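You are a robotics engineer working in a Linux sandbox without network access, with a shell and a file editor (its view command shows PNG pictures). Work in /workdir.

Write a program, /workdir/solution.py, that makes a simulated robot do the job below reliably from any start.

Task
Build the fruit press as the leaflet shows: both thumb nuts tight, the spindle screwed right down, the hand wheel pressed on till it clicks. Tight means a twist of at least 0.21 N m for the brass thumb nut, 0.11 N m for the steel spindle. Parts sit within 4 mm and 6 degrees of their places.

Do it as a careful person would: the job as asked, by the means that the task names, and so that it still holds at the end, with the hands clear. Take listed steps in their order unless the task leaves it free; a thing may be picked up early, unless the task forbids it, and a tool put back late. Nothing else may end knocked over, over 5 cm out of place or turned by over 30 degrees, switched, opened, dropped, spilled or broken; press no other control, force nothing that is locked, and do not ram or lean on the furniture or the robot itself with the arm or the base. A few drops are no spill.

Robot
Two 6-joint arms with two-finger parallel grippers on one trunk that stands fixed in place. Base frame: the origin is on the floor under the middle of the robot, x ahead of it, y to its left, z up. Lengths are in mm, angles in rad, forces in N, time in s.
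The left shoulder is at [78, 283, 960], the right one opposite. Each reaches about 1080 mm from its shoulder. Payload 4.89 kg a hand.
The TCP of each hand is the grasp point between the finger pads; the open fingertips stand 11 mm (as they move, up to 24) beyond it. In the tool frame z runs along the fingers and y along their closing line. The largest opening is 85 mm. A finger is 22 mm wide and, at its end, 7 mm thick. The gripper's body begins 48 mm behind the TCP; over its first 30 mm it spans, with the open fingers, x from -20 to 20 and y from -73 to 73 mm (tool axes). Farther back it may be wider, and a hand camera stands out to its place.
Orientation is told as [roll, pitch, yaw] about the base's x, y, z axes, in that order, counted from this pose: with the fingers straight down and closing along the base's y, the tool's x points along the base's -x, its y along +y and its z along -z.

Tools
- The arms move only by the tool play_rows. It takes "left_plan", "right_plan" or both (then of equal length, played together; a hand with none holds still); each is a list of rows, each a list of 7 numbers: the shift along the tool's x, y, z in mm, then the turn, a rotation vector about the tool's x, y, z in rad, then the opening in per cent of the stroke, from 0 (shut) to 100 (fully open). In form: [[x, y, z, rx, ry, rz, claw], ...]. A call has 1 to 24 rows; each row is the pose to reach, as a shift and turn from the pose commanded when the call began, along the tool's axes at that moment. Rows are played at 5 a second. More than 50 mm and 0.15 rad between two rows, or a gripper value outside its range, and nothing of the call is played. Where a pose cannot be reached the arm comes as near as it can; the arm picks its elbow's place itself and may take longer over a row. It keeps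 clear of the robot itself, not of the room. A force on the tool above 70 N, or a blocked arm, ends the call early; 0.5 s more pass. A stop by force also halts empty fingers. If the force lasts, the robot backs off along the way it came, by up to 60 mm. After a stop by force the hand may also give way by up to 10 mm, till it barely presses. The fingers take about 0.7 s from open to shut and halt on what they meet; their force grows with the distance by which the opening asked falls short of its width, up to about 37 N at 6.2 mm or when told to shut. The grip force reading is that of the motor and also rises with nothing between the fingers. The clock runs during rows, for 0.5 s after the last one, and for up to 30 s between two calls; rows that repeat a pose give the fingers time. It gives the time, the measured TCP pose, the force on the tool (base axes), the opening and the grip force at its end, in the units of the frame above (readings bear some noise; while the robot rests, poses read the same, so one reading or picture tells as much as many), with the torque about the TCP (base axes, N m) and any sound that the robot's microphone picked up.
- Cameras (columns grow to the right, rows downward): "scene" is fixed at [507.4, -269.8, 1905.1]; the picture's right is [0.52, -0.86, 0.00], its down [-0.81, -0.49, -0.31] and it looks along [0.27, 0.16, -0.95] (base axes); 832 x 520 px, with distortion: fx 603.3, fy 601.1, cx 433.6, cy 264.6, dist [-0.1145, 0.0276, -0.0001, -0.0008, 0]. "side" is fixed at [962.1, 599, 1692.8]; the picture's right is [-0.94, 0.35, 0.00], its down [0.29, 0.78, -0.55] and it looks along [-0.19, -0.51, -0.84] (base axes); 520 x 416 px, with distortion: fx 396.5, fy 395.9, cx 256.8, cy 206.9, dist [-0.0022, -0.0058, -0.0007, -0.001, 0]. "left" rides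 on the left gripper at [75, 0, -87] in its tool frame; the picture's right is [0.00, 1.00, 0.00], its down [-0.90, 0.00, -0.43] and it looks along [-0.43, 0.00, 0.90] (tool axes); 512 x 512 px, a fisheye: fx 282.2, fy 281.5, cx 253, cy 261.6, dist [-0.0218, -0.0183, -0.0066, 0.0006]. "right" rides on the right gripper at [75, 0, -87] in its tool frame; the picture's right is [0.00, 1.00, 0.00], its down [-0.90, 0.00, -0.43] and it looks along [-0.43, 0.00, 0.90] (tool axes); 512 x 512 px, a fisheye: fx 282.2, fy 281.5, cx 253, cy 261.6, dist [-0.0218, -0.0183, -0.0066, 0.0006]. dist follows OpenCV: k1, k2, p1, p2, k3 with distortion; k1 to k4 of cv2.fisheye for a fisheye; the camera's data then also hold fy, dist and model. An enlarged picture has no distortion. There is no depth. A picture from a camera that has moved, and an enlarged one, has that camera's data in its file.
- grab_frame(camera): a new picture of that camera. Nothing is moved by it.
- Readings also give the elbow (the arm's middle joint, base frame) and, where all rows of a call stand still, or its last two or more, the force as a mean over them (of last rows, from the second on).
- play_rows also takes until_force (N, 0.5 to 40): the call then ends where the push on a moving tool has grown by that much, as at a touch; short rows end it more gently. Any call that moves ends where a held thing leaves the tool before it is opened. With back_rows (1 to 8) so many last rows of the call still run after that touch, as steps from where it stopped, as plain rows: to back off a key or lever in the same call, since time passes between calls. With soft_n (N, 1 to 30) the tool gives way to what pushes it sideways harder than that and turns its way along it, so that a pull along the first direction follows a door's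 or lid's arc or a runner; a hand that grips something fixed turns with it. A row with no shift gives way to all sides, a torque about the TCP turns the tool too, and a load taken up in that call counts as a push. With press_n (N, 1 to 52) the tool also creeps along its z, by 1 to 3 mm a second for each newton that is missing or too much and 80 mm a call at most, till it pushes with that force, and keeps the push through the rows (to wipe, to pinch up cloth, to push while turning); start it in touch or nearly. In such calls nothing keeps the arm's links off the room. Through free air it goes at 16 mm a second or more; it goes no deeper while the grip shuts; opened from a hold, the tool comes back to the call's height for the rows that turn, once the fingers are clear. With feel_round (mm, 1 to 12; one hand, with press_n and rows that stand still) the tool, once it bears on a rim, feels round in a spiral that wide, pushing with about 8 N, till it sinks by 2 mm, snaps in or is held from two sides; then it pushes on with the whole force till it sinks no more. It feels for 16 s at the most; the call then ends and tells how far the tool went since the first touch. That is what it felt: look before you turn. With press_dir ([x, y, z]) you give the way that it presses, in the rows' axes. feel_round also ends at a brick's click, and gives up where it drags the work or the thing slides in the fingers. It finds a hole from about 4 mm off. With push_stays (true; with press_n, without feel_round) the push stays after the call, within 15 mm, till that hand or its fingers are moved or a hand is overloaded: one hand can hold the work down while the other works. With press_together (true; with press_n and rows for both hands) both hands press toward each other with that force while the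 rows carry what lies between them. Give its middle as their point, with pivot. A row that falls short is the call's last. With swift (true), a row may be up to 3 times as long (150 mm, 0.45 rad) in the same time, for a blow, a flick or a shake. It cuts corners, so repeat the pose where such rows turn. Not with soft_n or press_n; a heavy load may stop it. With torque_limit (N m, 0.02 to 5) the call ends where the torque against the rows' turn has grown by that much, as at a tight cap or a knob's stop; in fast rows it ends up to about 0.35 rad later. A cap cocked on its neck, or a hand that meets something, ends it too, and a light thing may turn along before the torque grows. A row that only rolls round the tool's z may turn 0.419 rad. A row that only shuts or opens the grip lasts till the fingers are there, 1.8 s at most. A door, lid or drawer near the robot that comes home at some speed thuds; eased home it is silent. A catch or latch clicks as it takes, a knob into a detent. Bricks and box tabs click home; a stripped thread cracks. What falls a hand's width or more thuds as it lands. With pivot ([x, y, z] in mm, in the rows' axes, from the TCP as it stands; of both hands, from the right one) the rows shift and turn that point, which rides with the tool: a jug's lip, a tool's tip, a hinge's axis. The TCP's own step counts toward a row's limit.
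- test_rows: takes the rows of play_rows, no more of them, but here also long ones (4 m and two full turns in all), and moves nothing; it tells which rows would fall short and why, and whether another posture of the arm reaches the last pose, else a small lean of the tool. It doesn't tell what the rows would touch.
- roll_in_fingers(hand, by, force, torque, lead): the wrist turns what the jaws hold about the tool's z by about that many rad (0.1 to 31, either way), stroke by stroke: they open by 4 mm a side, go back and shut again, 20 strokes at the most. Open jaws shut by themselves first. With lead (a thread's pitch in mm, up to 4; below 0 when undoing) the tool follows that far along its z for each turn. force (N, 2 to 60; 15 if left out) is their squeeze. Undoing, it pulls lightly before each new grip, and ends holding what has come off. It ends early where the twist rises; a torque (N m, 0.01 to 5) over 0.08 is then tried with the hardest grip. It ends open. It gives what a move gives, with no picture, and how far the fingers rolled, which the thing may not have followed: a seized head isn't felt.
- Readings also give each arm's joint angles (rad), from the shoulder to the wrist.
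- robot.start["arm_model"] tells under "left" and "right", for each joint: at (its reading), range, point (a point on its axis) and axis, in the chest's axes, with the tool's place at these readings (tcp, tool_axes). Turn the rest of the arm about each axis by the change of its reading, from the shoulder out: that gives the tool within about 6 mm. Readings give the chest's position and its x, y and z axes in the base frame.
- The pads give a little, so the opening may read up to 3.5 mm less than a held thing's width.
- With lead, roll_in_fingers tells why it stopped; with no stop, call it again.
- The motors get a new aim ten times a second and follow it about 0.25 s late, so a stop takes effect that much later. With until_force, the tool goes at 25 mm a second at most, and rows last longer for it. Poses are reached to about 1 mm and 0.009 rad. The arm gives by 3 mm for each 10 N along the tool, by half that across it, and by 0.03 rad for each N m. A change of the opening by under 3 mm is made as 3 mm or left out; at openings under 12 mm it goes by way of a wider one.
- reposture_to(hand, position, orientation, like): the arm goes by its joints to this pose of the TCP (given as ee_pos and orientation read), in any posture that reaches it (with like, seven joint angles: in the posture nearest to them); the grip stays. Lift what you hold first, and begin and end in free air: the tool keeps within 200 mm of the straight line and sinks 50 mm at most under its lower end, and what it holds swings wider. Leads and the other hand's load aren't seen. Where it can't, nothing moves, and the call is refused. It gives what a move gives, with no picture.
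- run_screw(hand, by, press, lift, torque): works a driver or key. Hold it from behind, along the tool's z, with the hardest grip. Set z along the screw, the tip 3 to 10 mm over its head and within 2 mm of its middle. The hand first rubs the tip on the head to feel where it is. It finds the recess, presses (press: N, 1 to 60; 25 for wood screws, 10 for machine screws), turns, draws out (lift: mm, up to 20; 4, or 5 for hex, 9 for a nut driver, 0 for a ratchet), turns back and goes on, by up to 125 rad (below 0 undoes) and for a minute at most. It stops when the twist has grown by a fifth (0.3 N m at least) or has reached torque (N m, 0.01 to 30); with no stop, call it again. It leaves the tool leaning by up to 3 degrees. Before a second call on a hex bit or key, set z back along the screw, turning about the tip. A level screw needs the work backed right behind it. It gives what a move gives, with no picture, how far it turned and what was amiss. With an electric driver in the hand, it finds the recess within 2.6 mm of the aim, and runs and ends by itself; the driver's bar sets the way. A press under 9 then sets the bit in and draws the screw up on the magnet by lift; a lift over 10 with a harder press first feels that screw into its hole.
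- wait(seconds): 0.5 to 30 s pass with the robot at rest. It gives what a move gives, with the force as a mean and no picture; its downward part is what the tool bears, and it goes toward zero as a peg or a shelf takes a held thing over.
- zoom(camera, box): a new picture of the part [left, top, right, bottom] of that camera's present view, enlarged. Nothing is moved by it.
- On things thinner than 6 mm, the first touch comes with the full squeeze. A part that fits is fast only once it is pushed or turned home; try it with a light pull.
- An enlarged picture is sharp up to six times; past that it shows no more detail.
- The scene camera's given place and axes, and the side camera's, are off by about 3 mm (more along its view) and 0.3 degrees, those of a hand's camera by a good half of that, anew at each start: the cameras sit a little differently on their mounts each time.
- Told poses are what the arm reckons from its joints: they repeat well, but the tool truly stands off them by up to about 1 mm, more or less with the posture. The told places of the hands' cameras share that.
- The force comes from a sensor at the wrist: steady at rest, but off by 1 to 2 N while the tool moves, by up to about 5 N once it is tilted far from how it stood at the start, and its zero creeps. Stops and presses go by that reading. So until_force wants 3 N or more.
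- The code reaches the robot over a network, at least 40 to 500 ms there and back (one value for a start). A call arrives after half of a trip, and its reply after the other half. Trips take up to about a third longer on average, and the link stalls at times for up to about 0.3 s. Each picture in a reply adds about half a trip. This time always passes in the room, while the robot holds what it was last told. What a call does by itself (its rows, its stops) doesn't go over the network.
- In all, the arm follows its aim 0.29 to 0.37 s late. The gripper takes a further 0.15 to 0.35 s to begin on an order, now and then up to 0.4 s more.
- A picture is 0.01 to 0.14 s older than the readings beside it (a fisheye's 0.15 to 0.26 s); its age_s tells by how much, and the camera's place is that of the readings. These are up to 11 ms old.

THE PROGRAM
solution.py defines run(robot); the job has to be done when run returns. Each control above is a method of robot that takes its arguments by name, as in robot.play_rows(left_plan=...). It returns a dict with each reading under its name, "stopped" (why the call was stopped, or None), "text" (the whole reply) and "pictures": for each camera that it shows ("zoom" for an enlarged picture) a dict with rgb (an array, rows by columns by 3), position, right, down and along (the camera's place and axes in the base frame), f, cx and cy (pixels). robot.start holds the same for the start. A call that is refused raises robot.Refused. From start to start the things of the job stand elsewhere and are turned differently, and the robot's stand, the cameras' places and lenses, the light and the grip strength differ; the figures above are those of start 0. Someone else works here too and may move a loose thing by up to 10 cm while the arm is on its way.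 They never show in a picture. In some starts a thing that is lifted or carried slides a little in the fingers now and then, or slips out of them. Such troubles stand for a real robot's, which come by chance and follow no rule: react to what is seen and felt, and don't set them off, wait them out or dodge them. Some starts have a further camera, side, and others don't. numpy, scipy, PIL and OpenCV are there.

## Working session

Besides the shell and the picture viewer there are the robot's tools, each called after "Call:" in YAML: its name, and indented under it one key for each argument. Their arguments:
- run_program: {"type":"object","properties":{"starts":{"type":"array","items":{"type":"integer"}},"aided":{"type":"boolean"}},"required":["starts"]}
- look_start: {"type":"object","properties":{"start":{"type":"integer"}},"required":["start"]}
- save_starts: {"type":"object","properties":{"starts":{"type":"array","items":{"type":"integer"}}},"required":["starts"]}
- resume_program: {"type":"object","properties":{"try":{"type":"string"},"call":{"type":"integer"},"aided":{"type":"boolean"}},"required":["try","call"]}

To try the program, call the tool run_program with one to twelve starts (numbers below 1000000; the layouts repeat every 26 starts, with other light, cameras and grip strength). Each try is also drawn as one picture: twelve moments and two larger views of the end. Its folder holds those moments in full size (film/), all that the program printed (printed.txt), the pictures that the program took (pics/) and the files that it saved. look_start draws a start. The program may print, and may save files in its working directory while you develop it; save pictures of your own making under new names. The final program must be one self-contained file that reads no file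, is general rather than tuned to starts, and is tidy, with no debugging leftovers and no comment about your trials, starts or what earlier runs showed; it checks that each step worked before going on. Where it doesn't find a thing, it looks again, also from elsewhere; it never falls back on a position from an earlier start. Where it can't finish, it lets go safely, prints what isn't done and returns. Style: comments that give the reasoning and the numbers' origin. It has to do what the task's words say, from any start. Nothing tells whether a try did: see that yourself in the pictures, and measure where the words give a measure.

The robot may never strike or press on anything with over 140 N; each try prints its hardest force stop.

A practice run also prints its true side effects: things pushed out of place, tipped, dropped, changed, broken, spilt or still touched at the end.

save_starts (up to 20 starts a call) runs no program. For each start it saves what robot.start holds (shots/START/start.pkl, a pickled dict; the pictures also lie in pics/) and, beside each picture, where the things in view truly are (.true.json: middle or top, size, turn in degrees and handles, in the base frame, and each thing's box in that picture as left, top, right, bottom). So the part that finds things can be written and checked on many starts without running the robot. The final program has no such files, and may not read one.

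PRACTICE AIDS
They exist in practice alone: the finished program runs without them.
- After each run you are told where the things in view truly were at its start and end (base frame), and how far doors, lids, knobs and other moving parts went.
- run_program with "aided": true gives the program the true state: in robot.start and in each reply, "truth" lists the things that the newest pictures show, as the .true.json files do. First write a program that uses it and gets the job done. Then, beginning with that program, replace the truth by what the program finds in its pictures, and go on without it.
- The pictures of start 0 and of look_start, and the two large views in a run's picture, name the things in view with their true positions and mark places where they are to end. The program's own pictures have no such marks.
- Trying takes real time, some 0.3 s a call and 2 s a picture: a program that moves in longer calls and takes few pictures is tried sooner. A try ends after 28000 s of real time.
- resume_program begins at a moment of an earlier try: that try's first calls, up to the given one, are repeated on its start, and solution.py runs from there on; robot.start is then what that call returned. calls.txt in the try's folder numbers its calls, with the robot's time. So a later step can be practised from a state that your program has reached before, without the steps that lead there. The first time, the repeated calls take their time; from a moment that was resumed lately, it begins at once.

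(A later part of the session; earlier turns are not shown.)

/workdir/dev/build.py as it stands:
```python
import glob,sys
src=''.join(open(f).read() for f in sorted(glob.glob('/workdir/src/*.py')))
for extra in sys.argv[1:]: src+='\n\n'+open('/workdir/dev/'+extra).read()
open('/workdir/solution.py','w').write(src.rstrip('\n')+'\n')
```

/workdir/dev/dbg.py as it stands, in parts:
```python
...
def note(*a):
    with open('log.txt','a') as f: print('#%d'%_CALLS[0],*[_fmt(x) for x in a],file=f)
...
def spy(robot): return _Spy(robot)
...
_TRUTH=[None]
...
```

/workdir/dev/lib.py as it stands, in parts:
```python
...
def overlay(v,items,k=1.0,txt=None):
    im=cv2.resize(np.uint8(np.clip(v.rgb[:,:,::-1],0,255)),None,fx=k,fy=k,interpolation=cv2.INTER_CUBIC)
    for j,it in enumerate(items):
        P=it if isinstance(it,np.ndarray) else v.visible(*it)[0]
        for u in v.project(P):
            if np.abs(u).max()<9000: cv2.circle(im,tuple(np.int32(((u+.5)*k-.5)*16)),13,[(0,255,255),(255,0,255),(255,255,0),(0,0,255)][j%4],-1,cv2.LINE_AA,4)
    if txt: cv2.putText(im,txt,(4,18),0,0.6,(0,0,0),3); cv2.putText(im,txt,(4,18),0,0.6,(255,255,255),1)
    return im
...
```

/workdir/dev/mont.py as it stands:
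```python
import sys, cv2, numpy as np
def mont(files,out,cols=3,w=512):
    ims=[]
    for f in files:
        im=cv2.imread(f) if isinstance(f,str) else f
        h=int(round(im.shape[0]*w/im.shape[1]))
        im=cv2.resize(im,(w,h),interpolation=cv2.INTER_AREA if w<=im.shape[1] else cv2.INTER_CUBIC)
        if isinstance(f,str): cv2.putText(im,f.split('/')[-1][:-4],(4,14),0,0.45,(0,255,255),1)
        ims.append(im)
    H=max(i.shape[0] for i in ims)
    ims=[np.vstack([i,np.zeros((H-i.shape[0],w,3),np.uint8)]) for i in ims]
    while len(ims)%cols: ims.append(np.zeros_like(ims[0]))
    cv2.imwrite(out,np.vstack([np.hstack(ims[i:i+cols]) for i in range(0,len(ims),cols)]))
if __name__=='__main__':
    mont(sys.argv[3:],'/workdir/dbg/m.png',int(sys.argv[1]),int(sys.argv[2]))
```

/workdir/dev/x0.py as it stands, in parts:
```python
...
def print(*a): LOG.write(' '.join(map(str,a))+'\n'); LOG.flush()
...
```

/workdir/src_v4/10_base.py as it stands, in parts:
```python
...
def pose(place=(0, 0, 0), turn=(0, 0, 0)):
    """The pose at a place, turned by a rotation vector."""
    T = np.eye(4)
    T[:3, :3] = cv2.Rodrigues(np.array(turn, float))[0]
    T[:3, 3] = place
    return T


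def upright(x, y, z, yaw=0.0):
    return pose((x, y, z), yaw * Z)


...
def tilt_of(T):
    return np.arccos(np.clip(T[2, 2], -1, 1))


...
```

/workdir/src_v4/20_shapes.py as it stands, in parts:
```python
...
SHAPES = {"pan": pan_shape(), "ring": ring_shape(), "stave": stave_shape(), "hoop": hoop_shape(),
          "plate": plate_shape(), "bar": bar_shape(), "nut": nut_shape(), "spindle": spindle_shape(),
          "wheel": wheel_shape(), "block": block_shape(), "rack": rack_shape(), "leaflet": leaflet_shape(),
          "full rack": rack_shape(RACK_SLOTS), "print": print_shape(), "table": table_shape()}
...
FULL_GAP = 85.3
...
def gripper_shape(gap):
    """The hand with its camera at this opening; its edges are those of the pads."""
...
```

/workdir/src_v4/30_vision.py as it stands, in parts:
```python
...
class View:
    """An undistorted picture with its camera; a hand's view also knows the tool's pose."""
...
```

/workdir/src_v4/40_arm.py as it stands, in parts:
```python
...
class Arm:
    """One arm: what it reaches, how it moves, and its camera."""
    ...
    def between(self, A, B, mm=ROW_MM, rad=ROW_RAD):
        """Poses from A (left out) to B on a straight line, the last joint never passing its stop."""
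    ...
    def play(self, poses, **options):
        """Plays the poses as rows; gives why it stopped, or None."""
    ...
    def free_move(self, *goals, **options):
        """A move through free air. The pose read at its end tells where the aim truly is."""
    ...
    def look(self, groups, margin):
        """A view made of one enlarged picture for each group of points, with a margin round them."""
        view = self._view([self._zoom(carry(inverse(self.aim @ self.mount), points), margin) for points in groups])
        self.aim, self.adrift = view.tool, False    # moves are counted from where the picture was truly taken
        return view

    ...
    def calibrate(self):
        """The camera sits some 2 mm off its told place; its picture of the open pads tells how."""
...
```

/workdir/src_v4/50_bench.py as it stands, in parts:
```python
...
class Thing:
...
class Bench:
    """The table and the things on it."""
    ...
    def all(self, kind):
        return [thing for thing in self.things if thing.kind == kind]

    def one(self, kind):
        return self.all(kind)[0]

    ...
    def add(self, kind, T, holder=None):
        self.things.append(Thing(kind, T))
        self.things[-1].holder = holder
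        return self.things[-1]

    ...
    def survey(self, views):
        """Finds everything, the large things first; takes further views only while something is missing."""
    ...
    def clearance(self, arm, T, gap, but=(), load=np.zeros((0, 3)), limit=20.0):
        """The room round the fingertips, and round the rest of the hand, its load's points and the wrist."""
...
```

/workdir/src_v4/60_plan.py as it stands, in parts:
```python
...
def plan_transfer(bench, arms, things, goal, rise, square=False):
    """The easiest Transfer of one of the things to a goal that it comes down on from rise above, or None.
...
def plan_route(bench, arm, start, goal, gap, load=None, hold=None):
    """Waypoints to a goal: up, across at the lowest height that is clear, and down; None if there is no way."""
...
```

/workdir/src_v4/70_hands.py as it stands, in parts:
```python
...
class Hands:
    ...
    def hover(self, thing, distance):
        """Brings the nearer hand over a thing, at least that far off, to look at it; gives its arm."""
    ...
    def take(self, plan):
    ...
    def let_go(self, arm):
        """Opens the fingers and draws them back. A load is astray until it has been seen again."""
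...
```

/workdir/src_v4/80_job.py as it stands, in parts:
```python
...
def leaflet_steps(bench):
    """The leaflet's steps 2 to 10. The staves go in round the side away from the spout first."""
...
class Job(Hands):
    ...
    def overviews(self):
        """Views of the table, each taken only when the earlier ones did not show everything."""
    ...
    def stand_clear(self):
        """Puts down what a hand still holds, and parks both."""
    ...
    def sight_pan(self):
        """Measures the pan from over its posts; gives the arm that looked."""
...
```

```bash
cd /workdir && cat > dev/x6.py <<'EOF'
# dev only: drop parts on purpose and record how they come to rest
def run(robot):
    import json
    robot=spy(robot); job=Job(robot); b=job.bench
    rng=np.random.default_rng(int(abs(robot.start['right_ee_pos'][0]*1000+robot.start['left_ee_pos'][1]*77)))
    for arm in job.arms: arm.free_move(arm.parking); arm.calibrate()
    b.survey(job.overviews()); job.steps=leaflet_steps(b); job.sight_pan(); pan=b.one('pan')
    plain=Arm.rows
    def rows(self,poses):
        R=plain(self,poses); k=getattr(self,'drop',None)
        if k is not None:
            for r in R[k:]: r[6]=(self.width+8)/0.85
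        return R
    Arm.rows=rows
    def dump(name,view,extra):
        _pickle.dump(dict(rgb=np.uint8(np.clip(view.rgb,0,255)),known=np.uint8(view.known),camera=view.camera,f=view.f,centre=view.centre,tool=view.tool,
            things=[(t.kind,t.T,b.things.index(t.holder) if t.holder else None,t.astray) for t in b.things],table=b.table,truth=_TRUTH[0],**extra),open(name+'.pkl','wb'))
    staves=sorted(b.all('stave'),key=lambda t:-t.T[0,3]); S=[staves[k] for k in (rng.integers(0,2),rng.integers(2,4),rng.integers(4,6),rng.integers(6,8))]
    todo=S+b.all('nut')+[b.one(k) for k in ('plate','wheel','hoop','ring','bar','spindle')]
    dropped=[]
    for th in todo:
        try:
            if tilt_of(th.T)>1: continue
            goal=upright(pan.T[0,3]-20,pan.T[1,3],960)
            plan=plan_transfer(b,job.arms,[th],goal,10)
            if not plan: note('noplan',th.kind); continue
            job.take(plan); arm=plan.arm
            route=plan_route(b,arm,arm.aim,plan.goal@plan.grip.pose,arm.gap,th,arm.hold)
            k=int(rng.integers(0,6)); poses=[arm.aim]
            for g in route: poses+=arm.between(poses[-1],g)+[g]*2
            poses=poses[1:k+5]; arm.drop=k; arm.play(poses); arm.drop=None
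            arm.held=None; arm.opening=arm.width+8; th.T,th.holder=th.trip[0]; th.astray=True; dropped.append(th); note('dropped',th.kind,k,th.T)
            arm.free_move(arm.aim)
        except (Trouble,robot.Refused) as e:
            note('TROUBLE',th.kind,e)
            for arm in job.arms:
                arm.drop=None
                if arm.held or min(b.clearance(arm,arm.aim,arm.gap))<8: job.let_go(arm)
    job.stand_clear()
    dump('scene',next(job.overviews()),{})
    truth={}
    for cam in ('scene','side'):
        if cam in robot.start['pictures']:
            for t in robot.grab_frame(camera=cam)['truth']: truth[tuple(t['centre'])]=t
    for n,t in enumerate(truth.values()):
        note('TRUE',t['name'],t['centre'],t.get('tilt'))
        kind=t['name'].split()[-1]
        if kind in SHAPES and t.get('tilt',0)>8:
            try:
                ghost=Thing(kind,pose(np.array(t['centre'])-np.mean(SHAPES[kind].bounds,0)))
                arm=job.hover(ghost,120)
                dump('close%d'%n,arm.look([ghost.middle+40*np.array(list(itertools.product((-1,1),(-1,1),(-.5,.5))))],35),dict(target=t))
            except (Trouble,robot.Refused) as e: note('TROUBLE',e)
EOF
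python3 dev/build.py dbg.py x6.py; python3 -c "
import json;J=json.load(open('shots/3/pics/000_scene.true.json'));print(json.dumps(J)[:900])"
```

```text
{"time_s": 0.0, "things": [{"name": "green press pan", "centre": [784.0, -10.0, 839.0], "size": [208.0, 230.0, 199.0], "yaw": -90.0, "tilt": 0, "foot_top_z": [740.0, 939.0], "box": [429, 232, 547, 355]}, {"name": "slotted basket ring", "centre": [845.0, -259.0, 748.0], "size": [118.0, 118.0, 16.0], "yaw": -96.0, "tilt": 0, "foot_top_z": [740.0, 756.0], "box": [316, 252, 384, 320]}, {"name": "oak stave", "centre": [753.0, 320.0, 795.0], "size": [30.0, 8.0, 95.0], "yaw": 1.0, "tilt": 0, "foot_top_z": [748.0, 843.0], "box": [656, 318, 680, 341]}, {"name": "oak stave", "centre": [753.0, 278.0, 795.0], "size": [30.0, 8.0, 95.0], "yaw": 1.0, "tilt": 0, "foot_top_z": [748.0, 843.0], "box": [634, 312, 657, 334]}, {"name": "oak stave", "centre": [754.0, 236.0, 795.0], "size": [30.0, 8.0, 95.0], "yaw": 1.0, "tilt": 0, "foot_top_z": [748.0, 843.0], "box": [612, 305, 634, 328]}, {"name": "oak stave"
```

Call:
run_program:
  starts: [104,105,106,107,108,109,110,111,114,115,116,117]
  aided: true

```text
start 104: the program ran to its end; ended at 279 s after 141 calls; force stops 0; side effects: none; picture: runs/026_start104/film.png
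truly, at the start (base frame, mm): green press pan middle [779.0, -44.0, 839.0], turned -86.0 degrees; slotted basket ring middle [850.0, -259.0, 748.0], turned -68.0 degrees; oak stave middle [735.0, 236.0, 795.0], turned 4.0 degrees; oak stave middle [738.0, 194.0, 795.0], turned 4.0 degrees; oak stave middle [741.0, 152.0, 795.0], turned 4.0 degrees; oak stave middle [744.0, 110.0, 795.0], turned 4.0 degrees; oak stave middle [845.0, 238.0, 795.0], turned 0.0 degrees; oak stave middle [845.0, 196.0, 795.0], turned 0.0 degrees; oak stave middle [845.0, 154.0, 795.0], turned 0.0 degrees; oak stave middle [845.0, 112.0, 795.0], turned 0.0 degrees; steel top hoop middle [877.0, -456.0, 747.0], turned -59.0 degrees; press plate middle [703.0, -236.0, 792.0], turned -84.0 degrees; green cross bar middle [845.0, 354.0, 750.0], turned 39.0 degrees; brass thumb nut middle [647.0, -330.0, 747.0], turned -144.0 degrees; brass thumb nut middle [609.0, -187.0, 747.0], turned -73.0 degrees; steel spindle middle [723.0, -355.0, 779.0], turned -86.0 degrees
truly, at the end (base frame, mm): green press pan middle [779.0, -44.0, 839.0], turned -86.0 degrees; slotted basket ring middle [841.0, -243.0, 748.0], turned -67.0 degrees; oak stave middle [735.0, 236.0, 795.0], turned 4.0 degrees; oak stave middle [738.0, 195.0, 795.0], turned 4.0 degrees; oak stave middle [741.0, 152.0, 795.0], turned 4.0 degrees; oak stave middle [745.0, 110.0, 795.0], turned 5.0 degrees; oak stave middle [845.0, 238.0, 795.0], turned 0.0 degrees; oak stave middle [845.0, 196.0, 795.0], turned -1.0 degrees; oak stave middle [845.0, 154.0, 795.0], turned 0.0 degrees; oak stave middle [845.0, 112.0, 795.0], turned -2.0 degrees; steel top hoop middle [877.0, -456.0, 747.0], turned -60.0 degrees; press plate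 middle [693.0, -207.0, 792.0], turned -77.0 degrees; green cross bar middle [846.0, 352.0, 750.0], turned 38.0 degrees; brass thumb nut middle [647.0, -357.0, 747.0], turned 144.0 degrees; brass thumb nut middle [617.0, -245.0, 747.0], turned -75.0 degrees; steel spindle middle [723.0, -355.0, 779.0], turned -101.0 degrees

start 105: the program ran to its end; ended at 273 s after 146 calls; force stops 0; side effects: none; picture: runs/026_start105/film.png
truly, at the start (base frame, mm): green press pan middle [795.0, -138.0, 839.0], turned -89.0 degrees; slotted basket ring middle [860.0, -350.0, 748.0], turned 125.0 degrees; oak stave middle [753.0, 174.0, 795.0], turned -13.0 degrees; oak stave middle [744.0, 133.0, 795.0], turned -13.0 degrees; oak stave middle [735.0, 92.0, 795.0], turned -13.0 degrees; oak stave middle [726.0, 51.0, 795.0], turned -13.0 degrees; oak stave middle [878.0, 162.0, 795.0], turned 18.0 degrees; oak stave middle [891.0, 122.0, 795.0], turned 18.0 degrees; oak stave middle [905.0, 82.0, 795.0], turned 18.0 degrees; oak stave middle [918.0, 42.0, 795.0], turned 18.0 degrees; steel top hoop middle [873.0, -601.0, 747.0], turned 82.0 degrees; press plate middle [708.0, -311.0, 792.0], turned -86.0 degrees; green cross bar middle [863.0, 270.0, 750.0], turned 17.0 degrees; brass thumb nut middle [657.0, -400.0, 747.0], turned -4.0 degrees; brass thumb nut middle [627.0, -233.0, 747.0], turned 35.0 degrees; steel spindle middle [729.0, -422.0, 779.0], turned -88.0 degrees
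truly, at the end (base frame, mm): green press pan middle [795.0, -138.0, 839.0], turned -89.0 degrees; slotted basket ring middle [870.0, -334.0, 748.0], turned 124.0 degrees; oak stave middle [753.0, 174.0, 795.0], turned -13.0 degrees; oak stave middle [744.0, 133.0, 795.0], turned -13.0 degrees; oak stave middle [735.0, 92.0, 795.0], turned -13.0 degrees; oak stave middle [726.0, 52.0, 795.0], turned -13.0 degrees; oak stave middle [878.0, 162.0, 795.0], turned 20.0 degrees; oak stave middle [891.0, 122.0, 795.0], turned 18.0 degrees; oak stave middle [886.0, 11.0, 755.0], turned 24.0 degrees; oak stave middle [920.0, 36.0, 795.0], turned 18.0 degrees; steel top hoop middle [873.0, -601.0, 747.0], turned 83.0 degrees; press plate middle [723.0, -313.0, 792.0], turned -84.0 degrees; green cross bar middle [851.0, 318.0, 750.0], turned 24.0 degrees; brass thumb nut middle [660.0, -400.0, 747.0], turned 18.0 degrees; brass thumb nut middle [626.0, -233.0, 747.0], turned 45.0 degrees; steel spindle middle [763.0, -263.0, 752.0], turned -124.0 degrees

start 106: the program ran to its end; ended at 272 s after 128 calls; force stops 0; side effects: none; picture: runs/026_start106/film.png
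truly, at the start (base frame, mm): green press pan middle [798.0, -56.0, 839.0], turned -97.0 degrees; slotted basket ring middle [872.0, -257.0, 748.0], turned -84.0 degrees; oak stave middle [706.0, 277.0, 795.0], turned 21.0 degrees; oak stave middle [721.0, 238.0, 795.0], turned 21.0 degrees; oak stave middle [736.0, 199.0, 795.0], turned 21.0 degrees; oak stave middle [751.0, 160.0, 795.0], turned 21.0 degrees; oak stave middle [837.0, 246.0, 795.0], turned 15.0 degrees; oak stave middle [848.0, 205.0, 795.0], turned 15.0 degrees; oak stave middle [858.0, 164.0, 795.0], turned 15.0 degrees; oak stave middle [869.0, 124.0, 795.0], turned 15.0 degrees; steel top hoop middle [853.0, -476.0, 747.0], turned 9.0 degrees; press plate middle [707.0, -236.0, 792.0], turned -91.0 degrees; green cross bar middle [598.0, 77.0, 750.0], turned 88.0 degrees; brass thumb nut middle [623.0, -291.0, 747.0], turned -75.0 degrees; brass thumb nut middle [630.0, -158.0, 747.0], turned -69.0 degrees; steel spindle middle [698.0, -362.0, 779.0], turned -72.0 degrees
truly, at the end (base frame, mm): green press pan middle [798.0, -56.0, 839.0], turned -97.0 degrees; slotted basket ring middle [861.0, -253.0, 748.0], turned -85.0 degrees; oak stave middle [705.0, 277.0, 795.0], turned 21.0 degrees; oak stave middle [721.0, 238.0, 795.0], turned 21.0 degrees; oak stave middle [736.0, 198.0, 795.0], turned 21.0 degrees; oak stave middle [751.0, 160.0, 795.0], turned 21.0 degrees; oak stave middle [837.0, 246.0, 795.0], turned 15.0 degrees; oak stave middle [848.0, 205.0, 795.0], turned 15.0 degrees; oak stave middle [858.0, 165.0, 795.0], turned 15.0 degrees; oak stave middle [869.0, 124.0, 795.0], turned 15.0 degrees; steel top hoop middle [851.0, -485.0, 747.0], turned 9.0 degrees; press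 plate middle [703.0, -216.0, 792.0], turned -92.0 degrees; green cross bar middle [597.0, 76.0, 750.0], turned 87.0 degrees; brass thumb nut middle [622.0, -291.0, 747.0], turned -75.0 degrees; brass thumb nut middle [665.0, -144.0, 747.0], turned -60.0 degrees; steel spindle middle [699.0, -363.0, 779.0], turned -56.0 degrees

start 107: the program ran to its end; ended at 259 s after 136 calls; force stops 0; side effects: none; picture: runs/026_start107/film.png
truly, at the start (base frame, mm): green press pan middle [784.0, -10.0, 839.0], turned -90.0 degrees; slotted basket ring middle [845.0, -259.0, 748.0], turned -96.0 degrees; oak stave middle [753.0, 320.0, 795.0], turned 1.0 degrees; oak stave middle [753.0, 278.0, 795.0], turned 1.0 degrees; oak stave middle [754.0, 236.0, 795.0], turned 1.0 degrees; oak stave middle [754.0, 194.0, 795.0], turned 1.0 degrees; oak stave middle [912.0, 301.0, 795.0], turned 15.0 degrees; oak stave middle [923.0, 261.0, 795.0], turned 15.0 degrees; oak stave middle [934.0, 220.0, 795.0], turned 15.0 degrees; oak stave middle [945.0, 180.0, 795.0], turned 15.0 degrees; steel top hoop middle [872.0, -460.0, 747.0], turned -92.0 degrees; press plate middle [624.0, -218.0, 792.0], turned -178.0 degrees; green cross bar middle [647.0, 269.0, 750.0], turned -75.0 degrees; brass thumb nut middle [653.0, -347.0, 747.0], turned -37.0 degrees; brass thumb nut middle [622.0, -147.0, 747.0], turned -91.0 degrees; steel spindle middle [725.0, -178.0, 753.0], turned -111.0 degrees
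truly, at the end (base frame, mm): green press pan middle [784.0, -10.0, 839.0], turned -90.0 degrees; slotted basket ring middle [826.0, -227.0, 748.0], turned -67.0 degrees; oak stave middle [753.0, 320.0, 795.0], turned 0.0 degrees; oak stave middle [753.0, 278.0, 795.0], turned 1.0 degrees; oak stave middle [753.0, 236.0, 795.0], turned 0.0 degrees; oak stave middle [754.0, 194.0, 795.0], turned 1.0 degrees; oak stave middle [912.0, 301.0, 795.0], turned 15.0 degrees; oak stave middle [923.0, 261.0, 795.0], turned 15.0 degrees; oak stave middle [928.0, 186.0, 807.0], turned 20.0 degrees; oak stave middle [947.0, 174.0, 795.0], turned 15.0 degrees; steel top hoop middle [872.0, -466.0, 747.0], turned -92.0 degrees; press plate middle [628.0, -218.0, 792.0], turned -178.0 degrees; green cross bar middle [641.0, 265.0, 750.0], turned -75.0 degrees; brass thumb nut middle [659.0, -391.0, 747.0], turned 32.0 degrees; brass thumb nut middle [672.0, -166.0, 747.0], turned -171.0 degrees; steel spindle middle [725.0, -178.0, 753.0], turned -111.0 degrees

start 108: the program ran to its end; ended at 268 s after 135 calls; force stops 0; side effects: press nut was dropped, not set down; press foot was dropped, not set down; press nut was dropped, not set down; press hoop was dropped, not set down; picture: runs/026_start108/film.png
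truly, at the start (base frame, mm): green press pan middle [837.0, -90.0, 839.0], turned -93.0 degrees; slotted basket ring middle [902.0, -389.0, 748.0], turned -11.0 degrees; oak stave middle [807.0, 202.0, 795.0], turned -2.0 degrees; oak stave middle [805.0, 160.0, 795.0], turned -2.0 degrees; oak stave middle [804.0, 118.0, 795.0], turned -2.0 degrees; oak stave middle [803.0, 76.0, 795.0], turned -2.0 degrees; oak stave middle [934.0, 226.0, 795.0], turned -3.0 degrees; oak stave middle [932.0, 184.0, 795.0], turned -3.0 degrees; oak stave middle [930.0, 142.0, 795.0], turned -3.0 degrees; oak stave middle [927.0, 100.0, 795.0], turned -3.0 degrees; steel top hoop middle [918.0, -592.0, 747.0], turned -136.0 degrees; press plate middle [764.0, -261.0, 792.0], turned -93.0 degrees; green cross bar middle [724.0, 219.0, 750.0], turned -93.0 degrees; brass thumb nut middle [691.0, -351.0, 747.0], turned 169.0 degrees; brass thumb nut middle [680.0, -249.0, 747.0], turned 40.0 degrees; steel spindle middle [775.0, -412.0, 779.0], turned -85.0 degrees
truly, at the end (base frame, mm): green press pan middle [837.0, -90.0, 839.0], turned -93.0 degrees; slotted basket ring middle [903.0, -376.0, 748.0], turned -10.0 degrees; oak stave middle [807.0, 202.0, 795.0], turned -2.0 degrees; oak stave middle [805.0, 161.0, 795.0], turned -3.0 degrees; oak stave middle [804.0, 118.0, 795.0], turned -2.0 degrees; oak stave middle [797.0, 33.0, 783.0], turned 10.0 degrees; oak stave middle [908.0, 189.0, 809.0], turned -5.0 degrees; oak stave middle [932.0, 178.0, 795.0], turned -3.0 degrees; oak stave middle [929.0, 143.0, 795.0], turned -3.0 degrees; oak stave middle [927.0, 100.0, 795.0], turned -3.0 degrees; steel top hoop middle [922.0, -590.0, 747.0], turned -139.0 degrees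; press plate middle [789.0, -253.0, 792.0], turned -95.0 degrees; green cross bar middle [726.0, 219.0, 750.0], turned -93.0 degrees; brass thumb nut middle [691.0, -351.0, 747.0], turned 154.0 degrees; brass thumb nut middle [714.0, -178.0, 747.0], turned 62.0 degrees; steel spindle middle [775.0, -412.0, 779.0], turned -102.0 degrees

start 109: the program ran to its end; ended at 289 s after 134 calls; force stops 0; side effects: press nut on the floor; picture: runs/026_start109/film.png
truly, at the start (base frame, mm): green press pan middle [719.0, -14.0, 839.0], turned 92.0 degrees; slotted basket ring middle [866.0, -223.0, 748.0], turned -108.0 degrees; oak stave middle [771.0, 321.0, 795.0], turned -3.0 degrees; oak stave middle [769.0, 279.0, 795.0], turned -3.0 degrees; oak stave middle [766.0, 237.0, 795.0], turned -3.0 degrees; oak stave middle [764.0, 196.0, 795.0], turned -3.0 degrees; oak stave middle [868.0, 281.0, 795.0], turned 29.0 degrees; oak stave middle [889.0, 244.0, 795.0], turned 29.0 degrees; oak stave middle [909.0, 207.0, 795.0], turned 29.0 degrees; oak stave middle [930.0, 171.0, 795.0], turned 29.0 degrees; steel top hoop middle [860.0, -394.0, 747.0], turned 21.0 degrees; press plate middle [715.0, -180.0, 792.0], turned -90.0 degrees; green cross bar middle [641.0, 211.0, 750.0], turned 74.0 degrees; brass thumb nut middle [730.0, -266.0, 747.0], turned 151.0 degrees; brass thumb nut middle [632.0, -198.0, 747.0], turned -152.0 degrees; steel spindle middle [711.0, -332.0, 779.0], turned -86.0 degrees
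truly, at the end (base frame, mm): green press pan middle [719.0, -14.0, 839.0], turned 92.0 degrees; slotted basket ring middle [867.0, -221.0, 748.0], turned -106.0 degrees; oak stave middle [771.0, 321.0, 795.0], turned -4.0 degrees; oak stave middle [769.0, 279.0, 795.0], turned -3.0 degrees; oak stave middle [766.0, 237.0, 795.0], turned -3.0 degrees; oak stave middle [764.0, 195.0, 795.0], turned -4.0 degrees; oak stave middle [868.0, 281.0, 795.0], turned 29.0 degrees; oak stave middle [889.0, 245.0, 795.0], turned 30.0 degrees; oak stave middle [909.0, 207.0, 795.0], turned 29.0 degrees; oak stave middle [930.0, 171.0, 795.0], turned 29.0 degrees; steel top hoop middle [862.0, -381.0, 747.0], turned 23.0 degrees; press plate middle [733.0, -179.0, 792.0], turned -90.0 degrees; green cross bar middle [640.0, 211.0, 750.0], turned 74.0 degrees; brass thumb nut middle [810.0, -276.0, 747.0], turned 16.0 degrees; brass thumb nut middle [47.0, -639.0, 7.0], turned 104.0 degrees; steel spindle middle [711.0, -331.0, 779.0], turned -105.0 degrees

start 110: the program ran to its end; ended at 251 s after 130 calls; force stops 0; side effects: none; picture: runs/026_start110/film.png
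truly, at the start (base frame, mm): green press pan middle [796.0, -140.0, 839.0], turned -88.0 degrees; slotted basket ring middle [877.0, -394.0, 748.0], turned -3.0 degrees; oak stave middle [759.0, 147.0, 795.0], turned 2.0 degrees; oak stave middle [761.0, 105.0, 795.0], turned 2.0 degrees; oak stave middle [762.0, 63.0, 795.0], turned 2.0 degrees; oak stave middle [764.0, 21.0, 795.0], turned 2.0 degrees; oak stave middle [873.0, 164.0, 795.0], turned 4.0 degrees; oak stave middle [875.0, 122.0, 795.0], turned 4.0 degrees; oak stave middle [878.0, 80.0, 795.0], turned 4.0 degrees; oak stave middle [881.0, 38.0, 795.0], turned 4.0 degrees; steel top hoop middle [848.0, -590.0, 747.0], turned -171.0 degrees; press plate middle [730.0, -320.0, 792.0], turned -65.0 degrees; green cross bar middle [686.0, 140.0, 750.0], turned 86.0 degrees; brass thumb nut middle [631.0, -413.0, 747.0], turned -102.0 degrees; brass thumb nut middle [638.0, -256.0, 747.0], turned 27.0 degrees; steel spindle middle [779.0, -471.0, 753.0], turned 168.0 degrees
truly, at the end (base frame, mm): green press pan middle [796.0, -140.0, 839.0], turned -88.0 degrees; slotted basket ring middle [880.0, -379.0, 748.0], turned -3.0 degrees; oak stave middle [759.0, 147.0, 795.0], turned 2.0 degrees; oak stave middle [686.0, 5.0, 744.0], turned -64.0 degrees; oak stave middle [762.0, 69.0, 795.0], turned 2.0 degrees; oak stave middle [764.0, 21.0, 795.0], turned 2.0 degrees; oak stave middle [872.0, 164.0, 795.0], turned 4.0 degrees; oak stave middle [875.0, 122.0, 795.0], turned 4.0 degrees; oak stave middle [878.0, 80.0, 795.0], turned 4.0 degrees; oak stave middle [881.0, 44.0, 795.0], turned 4.0 degrees; steel top hoop middle [847.0, -594.0, 747.0], turned -170.0 degrees; press plate middle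 [773.0, -317.0, 792.0], turned -70.0 degrees; green cross bar middle [688.0, 140.0, 750.0], turned 83.0 degrees; brass thumb nut middle [654.0, -318.0, 747.0], turned 70.0 degrees; brass thumb nut middle [643.0, -216.0, 747.0], turned -41.0 degrees; steel spindle middle [779.0, -471.0, 753.0], turned 168.0 degrees

start 111: the program ran to its end; ended at 248 s after 134 calls; force stops 0; side effects: none; picture: runs/026_start111/film.png
truly, at the start (base frame, mm): green press pan middle [805.0, -99.0, 839.0], turned -99.0 degrees; slotted basket ring middle [869.0, -304.0, 748.0], turned -175.0 degrees; oak stave middle [710.0, 186.0, 795.0], turned -27.0 degrees; oak stave middle [691.0, 148.0, 795.0], turned -27.0 degrees; oak stave middle [673.0, 111.0, 795.0], turned -27.0 degrees; oak stave middle [654.0, 73.0, 795.0], turned -27.0 degrees; oak stave middle [845.0, 188.0, 795.0], turned 0.0 degrees; oak stave middle [845.0, 146.0, 795.0], turned 0.0 degrees; oak stave middle [845.0, 104.0, 795.0], turned 0.0 degrees; oak stave middle [845.0, 62.0, 795.0], turned 0.0 degrees; steel top hoop middle [848.0, -592.0, 747.0], turned 32.0 degrees; press plate middle [724.0, -301.0, 792.0], turned -96.0 degrees; green cross bar middle [868.0, 285.0, 750.0], turned 25.0 degrees; brass thumb nut middle [633.0, -292.0, 747.0], turned 38.0 degrees; brass thumb nut middle [621.0, -218.0, 747.0], turned -178.0 degrees; steel spindle middle [833.0, -448.0, 753.0], turned -19.0 degrees
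truly, at the end (base frame, mm): green press pan middle [805.0, -99.0, 839.0], turned -99.0 degrees; slotted basket ring middle [864.0, -300.0, 748.0], turned -173.0 degrees; oak stave middle [710.0, 186.0, 795.0], turned -26.0 degrees; oak stave middle [691.0, 148.0, 795.0], turned -27.0 degrees; oak stave middle [673.0, 111.0, 795.0], turned -27.0 degrees; oak stave middle [652.0, 68.0, 795.0], turned -27.0 degrees; oak stave middle [845.0, 188.0, 795.0], turned 0.0 degrees; oak stave middle [835.0, 135.0, 809.0], turned 0.0 degrees; oak stave middle [845.0, 104.0, 795.0], turned 0.0 degrees; oak stave middle [845.0, 62.0, 795.0], turned -1.0 degrees; steel top hoop middle [848.0, -595.0, 747.0], turned 32.0 degrees; press plate middle [723.0, -312.0, 792.0], turned -101.0 degrees; green cross bar middle [868.0, 284.0, 750.0], turned 25.0 degrees; brass thumb nut middle [668.0, -253.0, 747.0], turned -38.0 degrees; brass thumb nut middle [622.0, -218.0, 747.0], turned 172.0 degrees; steel spindle middle [833.0, -448.0, 753.0], turned -19.0 degrees

start 114: the program ran to its end; ended at 302 s after 140 calls; force stops 0; side effects: none; picture: runs/026_start114/film.png
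truly, at the start (base frame, mm): green press pan middle [845.0, -4.0, 839.0], turned -88.0 degrees; slotted basket ring middle [927.0, -190.0, 748.0], turned -88.0 degrees; oak stave middle [801.0, 282.0, 795.0], turned -1.0 degrees; oak stave middle [801.0, 240.0, 795.0], turned -1.0 degrees; oak stave middle [800.0, 198.0, 795.0], turned -1.0 degrees; oak stave middle [800.0, 156.0, 795.0], turned -1.0 degrees; oak stave middle [920.0, 324.0, 795.0], turned -9.0 degrees; oak stave middle [913.0, 283.0, 795.0], turned -9.0 degrees; oak stave middle [906.0, 241.0, 795.0], turned -9.0 degrees; oak stave middle [899.0, 200.0, 795.0], turned -9.0 degrees; steel top hoop middle [908.0, -433.0, 747.0], turned -169.0 degrees; press plate middle [790.0, -176.0, 792.0], turned -86.0 degrees; green cross bar middle [707.0, 256.0, 750.0], turned 109.0 degrees; brass thumb nut middle [683.0, -196.0, 747.0], turned 121.0 degrees; brass thumb nut middle [677.0, -116.0, 747.0], turned -49.0 degrees; steel spindle middle [814.0, -287.0, 779.0], turned -73.0 degrees
truly, at the end (base frame, mm): green press pan middle [845.0, -4.0, 839.0], turned -88.0 degrees; slotted basket ring middle [938.0, -195.0, 748.0], turned -90.0 degrees; oak stave middle [802.0, 282.0, 795.0], turned -1.0 degrees; oak stave middle [801.0, 240.0, 795.0], turned -1.0 degrees; oak stave middle [800.0, 198.0, 795.0], turned -1.0 degrees; oak stave middle [799.0, 156.0, 795.0], turned -1.0 degrees; oak stave middle [920.0, 324.0, 795.0], turned -9.0 degrees; oak stave middle [912.0, 282.0, 795.0], turned -10.0 degrees; oak stave middle [905.0, 241.0, 795.0], turned -8.0 degrees; oak stave middle [899.0, 200.0, 795.0], turned -9.0 degrees; steel top hoop middle [911.0, -429.0, 747.0], turned -170.0 degrees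; press plate middle [784.0, -161.0, 792.0], turned -90.0 degrees; green cross bar middle [718.0, 241.0, 750.0], turned 114.0 degrees; brass thumb nut middle [682.0, -196.0, 747.0], turned 122.0 degrees; brass thumb nut middle [677.0, -117.0, 747.0], turned -36.0 degrees; steel spindle middle [866.0, -181.0, 753.0], turned -177.0 degrees

start 115: the program ran to its end; ended at 283 s after 133 calls; force stops 0; side effects: press beam was dropped, not set down; press nut was dropped, not set down; press nut was dropped, not set down; press foot was dropped, not set down; picture: runs/026_start115/film.png
truly, at the start (base frame, mm): green press pan middle [781.0, -53.0, 839.0], turned -87.0 degrees; slotted basket ring middle [861.0, -266.0, 748.0], turned -75.0 degrees; oak stave middle [760.0, 234.0, 795.0], turned -4.0 degrees; oak stave middle [757.0, 192.0, 795.0], turned -4.0 degrees; oak stave middle [754.0, 150.0, 795.0], turned -4.0 degrees; oak stave middle [751.0, 108.0, 795.0], turned -4.0 degrees; oak stave middle [905.0, 245.0, 795.0], turned 21.0 degrees; oak stave middle [920.0, 206.0, 795.0], turned 21.0 degrees; oak stave middle [935.0, 167.0, 795.0], turned 21.0 degrees; oak stave middle [950.0, 128.0, 795.0], turned 21.0 degrees; steel top hoop middle [864.0, -447.0, 747.0], turned -112.0 degrees; press plate middle [698.0, -223.0, 792.0], turned -98.0 degrees; green cross bar middle [670.0, 186.0, 750.0], turned -79.0 degrees; brass thumb nut middle [656.0, -317.0, 747.0], turned -95.0 degrees; brass thumb nut middle [617.0, -165.0, 747.0], turned 105.0 degrees; steel spindle middle [719.0, -329.0, 779.0], turned -85.0 degrees
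truly, at the end (base frame, mm): green press pan middle [781.0, -53.0, 839.0], turned -87.0 degrees; slotted basket ring middle [861.0, -258.0, 748.0], turned -74.0 degrees; oak stave middle [760.0, 234.0, 795.0], turned -4.0 degrees; oak stave middle [754.0, 184.0, 809.0], turned -9.0 degrees; oak stave middle [734.0, 57.0, 744.0], turned 52.0 degrees; oak stave middle [751.0, 102.0, 795.0], turned -4.0 degrees; oak stave middle [905.0, 245.0, 795.0], turned 21.0 degrees; oak stave middle [919.0, 206.0, 795.0], turned 21.0 degrees; oak stave middle [934.0, 167.0, 795.0], turned 21.0 degrees; oak stave middle [950.0, 128.0, 795.0], turned 21.0 degrees; steel top hoop middle [812.0, -432.0, 747.0], turned -111.0 degrees; press plate middle [709.0, -222.0, 792.0], turned -105.0 degrees; green cross bar middle [658.0, 161.0, 750.0], turned -88.0 degrees; brass thumb nut middle [657.0, -317.0, 747.0], turned -103.0 degrees; brass thumb nut middle [616.0, -165.0, 747.0], turned 105.0 degrees; steel spindle middle [692.0, -290.0, 753.0], turned 85.0 degrees

start 116: the program ran to its end; ended at 283 s after 147 calls; force stops 0; side effects: none; picture: runs/026_start116/film.png
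truly, at the start (base frame, mm): green press pan middle [854.0, -14.0, 839.0], turned -88.0 degrees; slotted basket ring middle [892.0, -215.0, 748.0], turned -81.0 degrees; oak stave middle [779.0, 298.0, 795.0], turned -8.0 degrees; oak stave middle [773.0, 256.0, 795.0], turned -8.0 degrees; oak stave middle [767.0, 215.0, 795.0], turned -8.0 degrees; oak stave middle [761.0, 173.0, 795.0], turned -8.0 degrees; oak stave middle [882.0, 278.0, 795.0], turned 33.0 degrees; oak stave middle [905.0, 243.0, 795.0], turned 33.0 degrees; oak stave middle [928.0, 208.0, 795.0], turned 33.0 degrees; oak stave middle [951.0, 173.0, 795.0], turned 33.0 degrees; steel top hoop middle [903.0, -486.0, 747.0], turned 95.0 degrees; press plate middle [760.0, -197.0, 792.0], turned -92.0 degrees; green cross bar middle [673.0, 222.0, 750.0], turned -83.0 degrees; brass thumb nut middle [670.0, -318.0, 747.0], turned -13.0 degrees; brass thumb nut middle [679.0, -264.0, 747.0], turned 44.0 degrees; steel spindle middle [766.0, -299.0, 779.0], turned -87.0 degrees
truly, at the end (base frame, mm): green press pan middle [854.0, -14.0, 839.0], turned -88.0 degrees; slotted basket ring middle [898.0, -236.0, 748.0], turned -83.0 degrees; oak stave middle [779.0, 298.0, 795.0], turned -6.0 degrees; oak stave middle [773.0, 256.0, 795.0], turned -8.0 degrees; oak stave middle [767.0, 215.0, 795.0], turned -8.0 degrees; oak stave middle [760.0, 168.0, 795.0], turned -8.0 degrees; oak stave middle [882.0, 278.0, 795.0], turned 33.0 degrees; oak stave middle [905.0, 243.0, 795.0], turned 33.0 degrees; oak stave middle [854.0, 154.0, 755.0], turned 41.0 degrees; oak stave middle [951.0, 173.0, 795.0], turned 33.0 degrees; steel top hoop middle [899.0, -496.0, 747.0], turned 97.0 degrees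; press plate middle [775.0, -170.0, 792.0], turned -85.0 degrees; green cross bar middle [671.0, 222.0, 750.0], turned -85.0 degrees; brass thumb nut middle [658.0, -202.0, 747.0], turned 38.0 degrees; brass thumb nut middle [696.0, -293.0, 747.0], turned 7.0 degrees; steel spindle middle [820.0, -128.0, 752.0], turned 62.0 degrees

start 117: the program ran to its end; ended at 263 s after 130 calls; force stops 0; side effects: none; picture: runs/026_start117/film.png
truly, at the start (base frame, mm): green press pan middle [794.0, 43.0, 839.0], turned -90.0 degrees; slotted basket ring middle [863.0, -176.0, 748.0], turned -71.0 degrees; oak stave middle [748.0, 348.0, 795.0], turned 4.0 degrees; oak stave middle [751.0, 307.0, 795.0], turned 4.0 degrees; oak stave middle [754.0, 265.0, 795.0], turned 4.0 degrees; oak stave middle [758.0, 223.0, 795.0], turned 4.0 degrees; oak stave middle [840.0, 321.0, 795.0], turned 7.0 degrees; oak stave middle [845.0, 279.0, 795.0], turned 7.0 degrees; oak stave middle [850.0, 237.0, 795.0], turned 7.0 degrees; oak stave middle [855.0, 196.0, 795.0], turned 7.0 degrees; steel top hoop middle [872.0, -352.0, 747.0], turned -111.0 degrees; press plate middle [638.0, -164.0, 792.0], turned 173.0 degrees; green cross bar middle [655.0, 277.0, 750.0], turned -81.0 degrees; brass thumb nut middle [719.0, -150.0, 747.0], turned -10.0 degrees; brass thumb nut middle [633.0, -78.0, 747.0], turned 54.0 degrees; steel spindle middle [726.0, -243.0, 779.0], turned -95.0 degrees
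truly, at the end (base frame, mm): green press pan middle [794.0, 43.0, 839.0], turned -90.0 degrees; slotted basket ring middle [862.0, -174.0, 748.0], turned -70.0 degrees; oak stave middle [748.0, 348.0, 795.0], turned 4.0 degrees; oak stave middle [751.0, 307.0, 795.0], turned 4.0 degrees; oak stave middle [754.0, 265.0, 795.0], turned 5.0 degrees; oak stave middle [758.0, 223.0, 795.0], turned 4.0 degrees; oak stave middle [840.0, 321.0, 795.0], turned 7.0 degrees; oak stave middle [845.0, 279.0, 795.0], turned 7.0 degrees; oak stave middle [850.0, 237.0, 795.0], turned 7.0 degrees; oak stave middle [855.0, 196.0, 795.0], turned 7.0 degrees; steel top hoop middle [868.0, -360.0, 747.0], turned -112.0 degrees; press plate middle [759.0, -186.0, 765.0], turned -86.0 degrees; green cross bar middle [652.0, 277.0, 750.0], turned -81.0 degrees; brass thumb nut middle [765.0, -62.0, 747.0], turned -20.0 degrees; brass thumb nut middle [632.0, -78.0, 747.0], turned 45.0 degrees; steel spindle middle [725.0, -244.0, 779.0], turned -79.0 degrees
```

```bash
cd /workdir; python3 dev/build.py dbg.py; for s in 104 105 106 107 108 109 110 111 114 115 116 117; do echo $s $(grep TRUE runs/026_start$s/log.txt | awk '$NF>1' | grep -v spindle | sed 's/.*TRUE [a-z]* //; s/\.0//g' | tr '\n' ';') $(grep -c TROUBLE runs/026_start$s/log.txt); done
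cat > dev/dr.py <<'EOF'
exec(open('/workdir/dev/lib.py').read())
def loadv(f):
    d=pickle.load(open(f,'rb')); v=View(d['rgb'],d['camera'],d['f'],d['centre'],np.float32(d['known'])); v.tool=d['tool']
    if v.tool is not None: v.blockers=[(gripper_shape(FULL_GAP),v.tool)]
    b=Bench(); b.table=d['table']
    for k,T,h,r in d['things']: b.add(k,T).astray=r
    for t,w in zip(b.things,d['things']): t.holder=None if w[2] is None else b.things[w[2]]
    return v,b,d
EOF
cat > dev/t39.py <<'EOF'
exec(open('/workdir/dev/dr.py').read())
ims=[]
for f in sorted(glob.glob('/workdir/runs/026*/close*.pkl')):
    v,b,d=loadv(f); t=d['target']
    if 'spindle' in t['name']: continue
    ims.append(cv2.resize(overlay(v,[],1.0,'%s %s t%d z%d'%(f.split('/')[3][-3:],f.split('close')[1][:-4],t['tilt'],t['centre'][2])),(300,300),interpolation=cv2.INTER_AREA))
while len(ims)%4: ims.append(ims[0]*0)
cv2.imwrite('dbg/m.png',np.vstack([np.hstack(ims[i:i+4]) for i in range(0,len(ims),4)]))
EOF
python3 dev/t39.py
```

```text
104 thumb nut [647, -357, 747] 180; 1
105 stave [886, 11, 755] 90;stave [920, 36, 795] 8;cross bar [851, 318, 750] 180; 1
106 0
107 stave [928, 186, 807] 23;stave [947, 174, 795] 8;thumb nut [659, -391, 747] 180;thumb nut [672, -166, 747] 180; 0
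108 stave [797, 33, 783] 70;stave [908, 189, 809] 13;stave [932, 178, 795] 8; 0
109 thumb nut [810, -276, 747] 180;thumb nut [47, -639, 7] 180; 1
110 stave [686, 5, 744] 90;stave [762, 69, 795] 8;stave [881, 44, 795] 8;thumb nut [654, -318, 747] 180;thumb nut [643, -216, 747] 180; 0
111 stave [652, 68, 795] 8;thumb nut [668, -253, 747] 180; 0
114 0
115 stave [734, 57, 744] 90;stave [751, 102, 795] 8; 1
116 stave [760, 168, 795] 8;stave [854, 154, 755] 90;thumb nut [658, -202, 747] 180;thumb nut [696, -293, 747] 180; 0
117 plate [759, -186, 765] 109; 1
```

View /workdir/dbg/m.png

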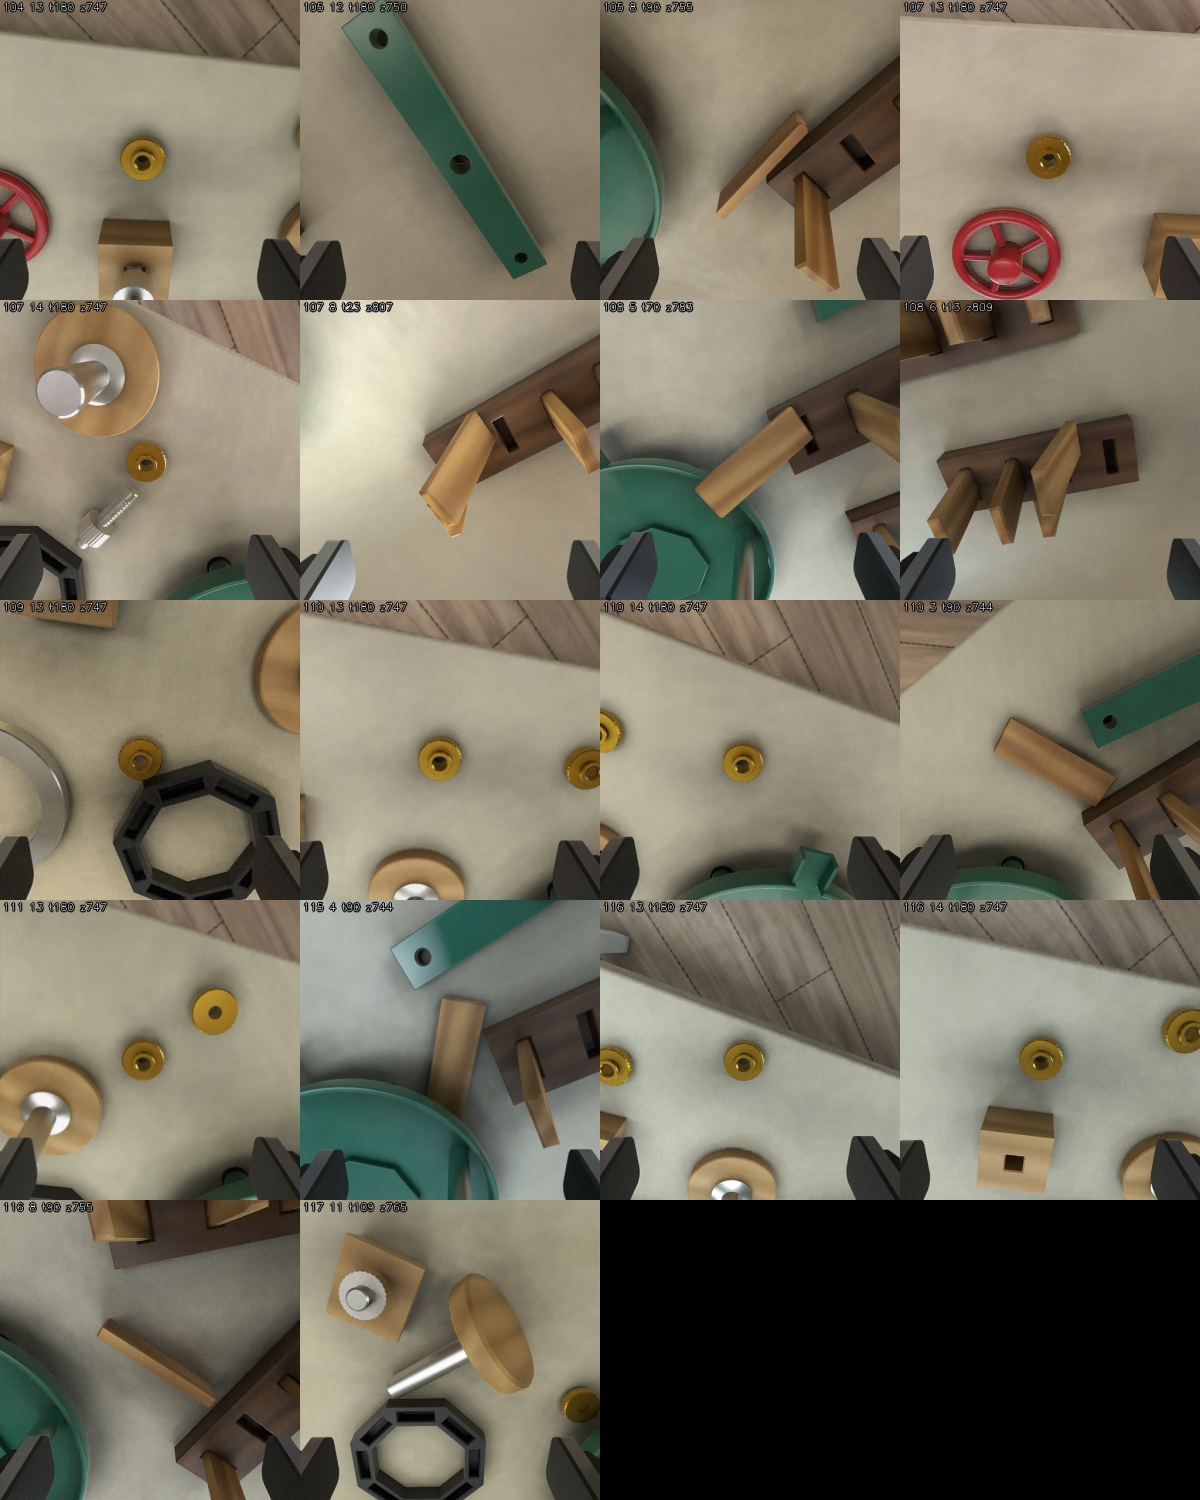

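```bash
cd /workdir && for s in 104 105 106 107 108 109 110 111 114 115 116 117; do echo $s $(grep dropped runs/026_start$s/log.txt | awk '{printf "%s%s(%d,%d) ",substr($3,1,3),$4,substr($5,2),$6}') ; grep TROUBLE runs/026_start$s/log.txt | cut -c1-150; done; grep -h "held thing" runs/02[045]*/texts.txt | cut -c1-400 | head -3; sed -n 168,172p runs/025_start58/calls.txt | cut -c1-300
```

```text
104 sta1(845,196) sta4(845,112) sta3(744,110) sta2(738,195) nut1(647,-329) pla5(703,-235) whe3(708,-462) hoo0(877,-455) rin5(850,-259) bar4(845,354) spi0(723,-354)
#61 TROUBLE nut the fingers shut to 0 mm on the nut
105 sta5(905,81) sta4(878,160) sta0(744,132) sta1(726,50) nut2(627,-233) nut4(657,-400) pla0(708,-311) whe2(659,-530) rin5(860,-351) bar5(863,270) spi4(729,-422)
#95 TROUBLE hoop the right arm was stopped on its way: stopped in row 5 (right hand): the held thing left the tool; the commanded pose is now the meas
106 sta3(858,163) sta0(837,245) sta2(734,200) sta0(705,277) nut5(629,-156) nut4(622,-289) pla4(706,-234) whe5(685,-541) hoo3(853,-473) rin2(871,-256) bar2(596,77) spi2(697,-360)
107 sta5(934,220) sta3(912,300) sta0(753,235) sta5(752,319) nut2(622,-147) nut5(652,-346) pla5(624,-217) whe2(740,-416) hoo2(873,-458) rin4(845,-259) bar3(646,268)
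108 sta5(933,226) sta3(928,142) sta3(805,161) sta5(803,77) nut3(691,-351) nut5(680,-248) pla1(764,-260) whe3(720,-574) hoo4(918,-591) rin5(902,-388) bar0(723,218) spi2(774,-412)
109 sta1(909,207) sta0(889,244) sta2(771,321) sta1(764,195) nut3(729,-267) nut2(632,-198) pla1(714,-180) whe3(652,-424) hoo5(860,-393) rin0(867,-222) bar5(640,210) spi1(711,-331)
#134 TROUBLE the right arm has no clear way
110 sta2(883,38) sta0(872,164) sta0(763,62) sta5(762,104) nut0(639,-256) nut4(632,-413) pla3(731,-320) whe1(648,-570) hoo2(849,-590) rin5(877,-394) bar4(687,144)
111 sta2(844,63) sta5(845,145) sta0(709,187) sta4(653,74) nut1(620,-217) nut5(633,-290) pla4(724,-299) whe0(670,-483) hoo2(849,-590) rin1(869,-302) bar5(868,285)
114 sta3(912,282) sta1(905,240) sta2(801,281) sta2(799,155) nut4(682,-196) nut0(677,-116) pla4(789,-176) whe3(724,-429) hoo4(907,-433) rin0(926,-190) bar5(706,256) spi4(814,-286)
115 sta1(935,166) sta2(920,205) sta5(756,191) sta5(754,148) nut4(616,-164) nut3(655,-317) pla2(697,-222) whe0(697,-481) rin5(861,-266) bar5(669,184) spi4(718,-328)
#88 TROUBLE hoop the right arm was stopped on its way: stopped in row 5 (right hand): the force on the tool changed by as much as was asked; the comma
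116 sta5(927,208) sta3(881,278) sta2(779,298) sta3(760,174) nut2(678,-264) nut3(670,-318) pla5(760,-197) whe3(750,-467) hoo5(904,-486) rin3(892,-215) bar0(672,222) spi4(765,-299)
117 sta1(854,195) sta4(844,279) sta4(753,265) sta1(747,348) nut2(632,-78) pla5(637,-163) whe0(701,-364) hoo4(872,-351) rin1(862,-175) bar2(654,277) spi3(725,-243)
#52 TROUBLE nut the fingers shut to 0 mm on the nut
#308 play_rows {} clock: 1156.9 | stopped in row 7 (right hand): the held thing left the tool; the commanded pose is now the measured one
#151 play_rows {} clock: 352.5 | stopped in row 4 (right hand): the held thing left the tool; the commanded pose is now the measured one
#495 play_rows {} clock: 1637.7 | heard: thud | stopped in row 6 (right hand): the held thing left the tool; the commanded pose is now the measured one
168 432.6 s play_rows
169 434.8 s play_rows
170 437.8 s play_rows
171 439.6 s play_rows
172 442.0 s play_rows
```

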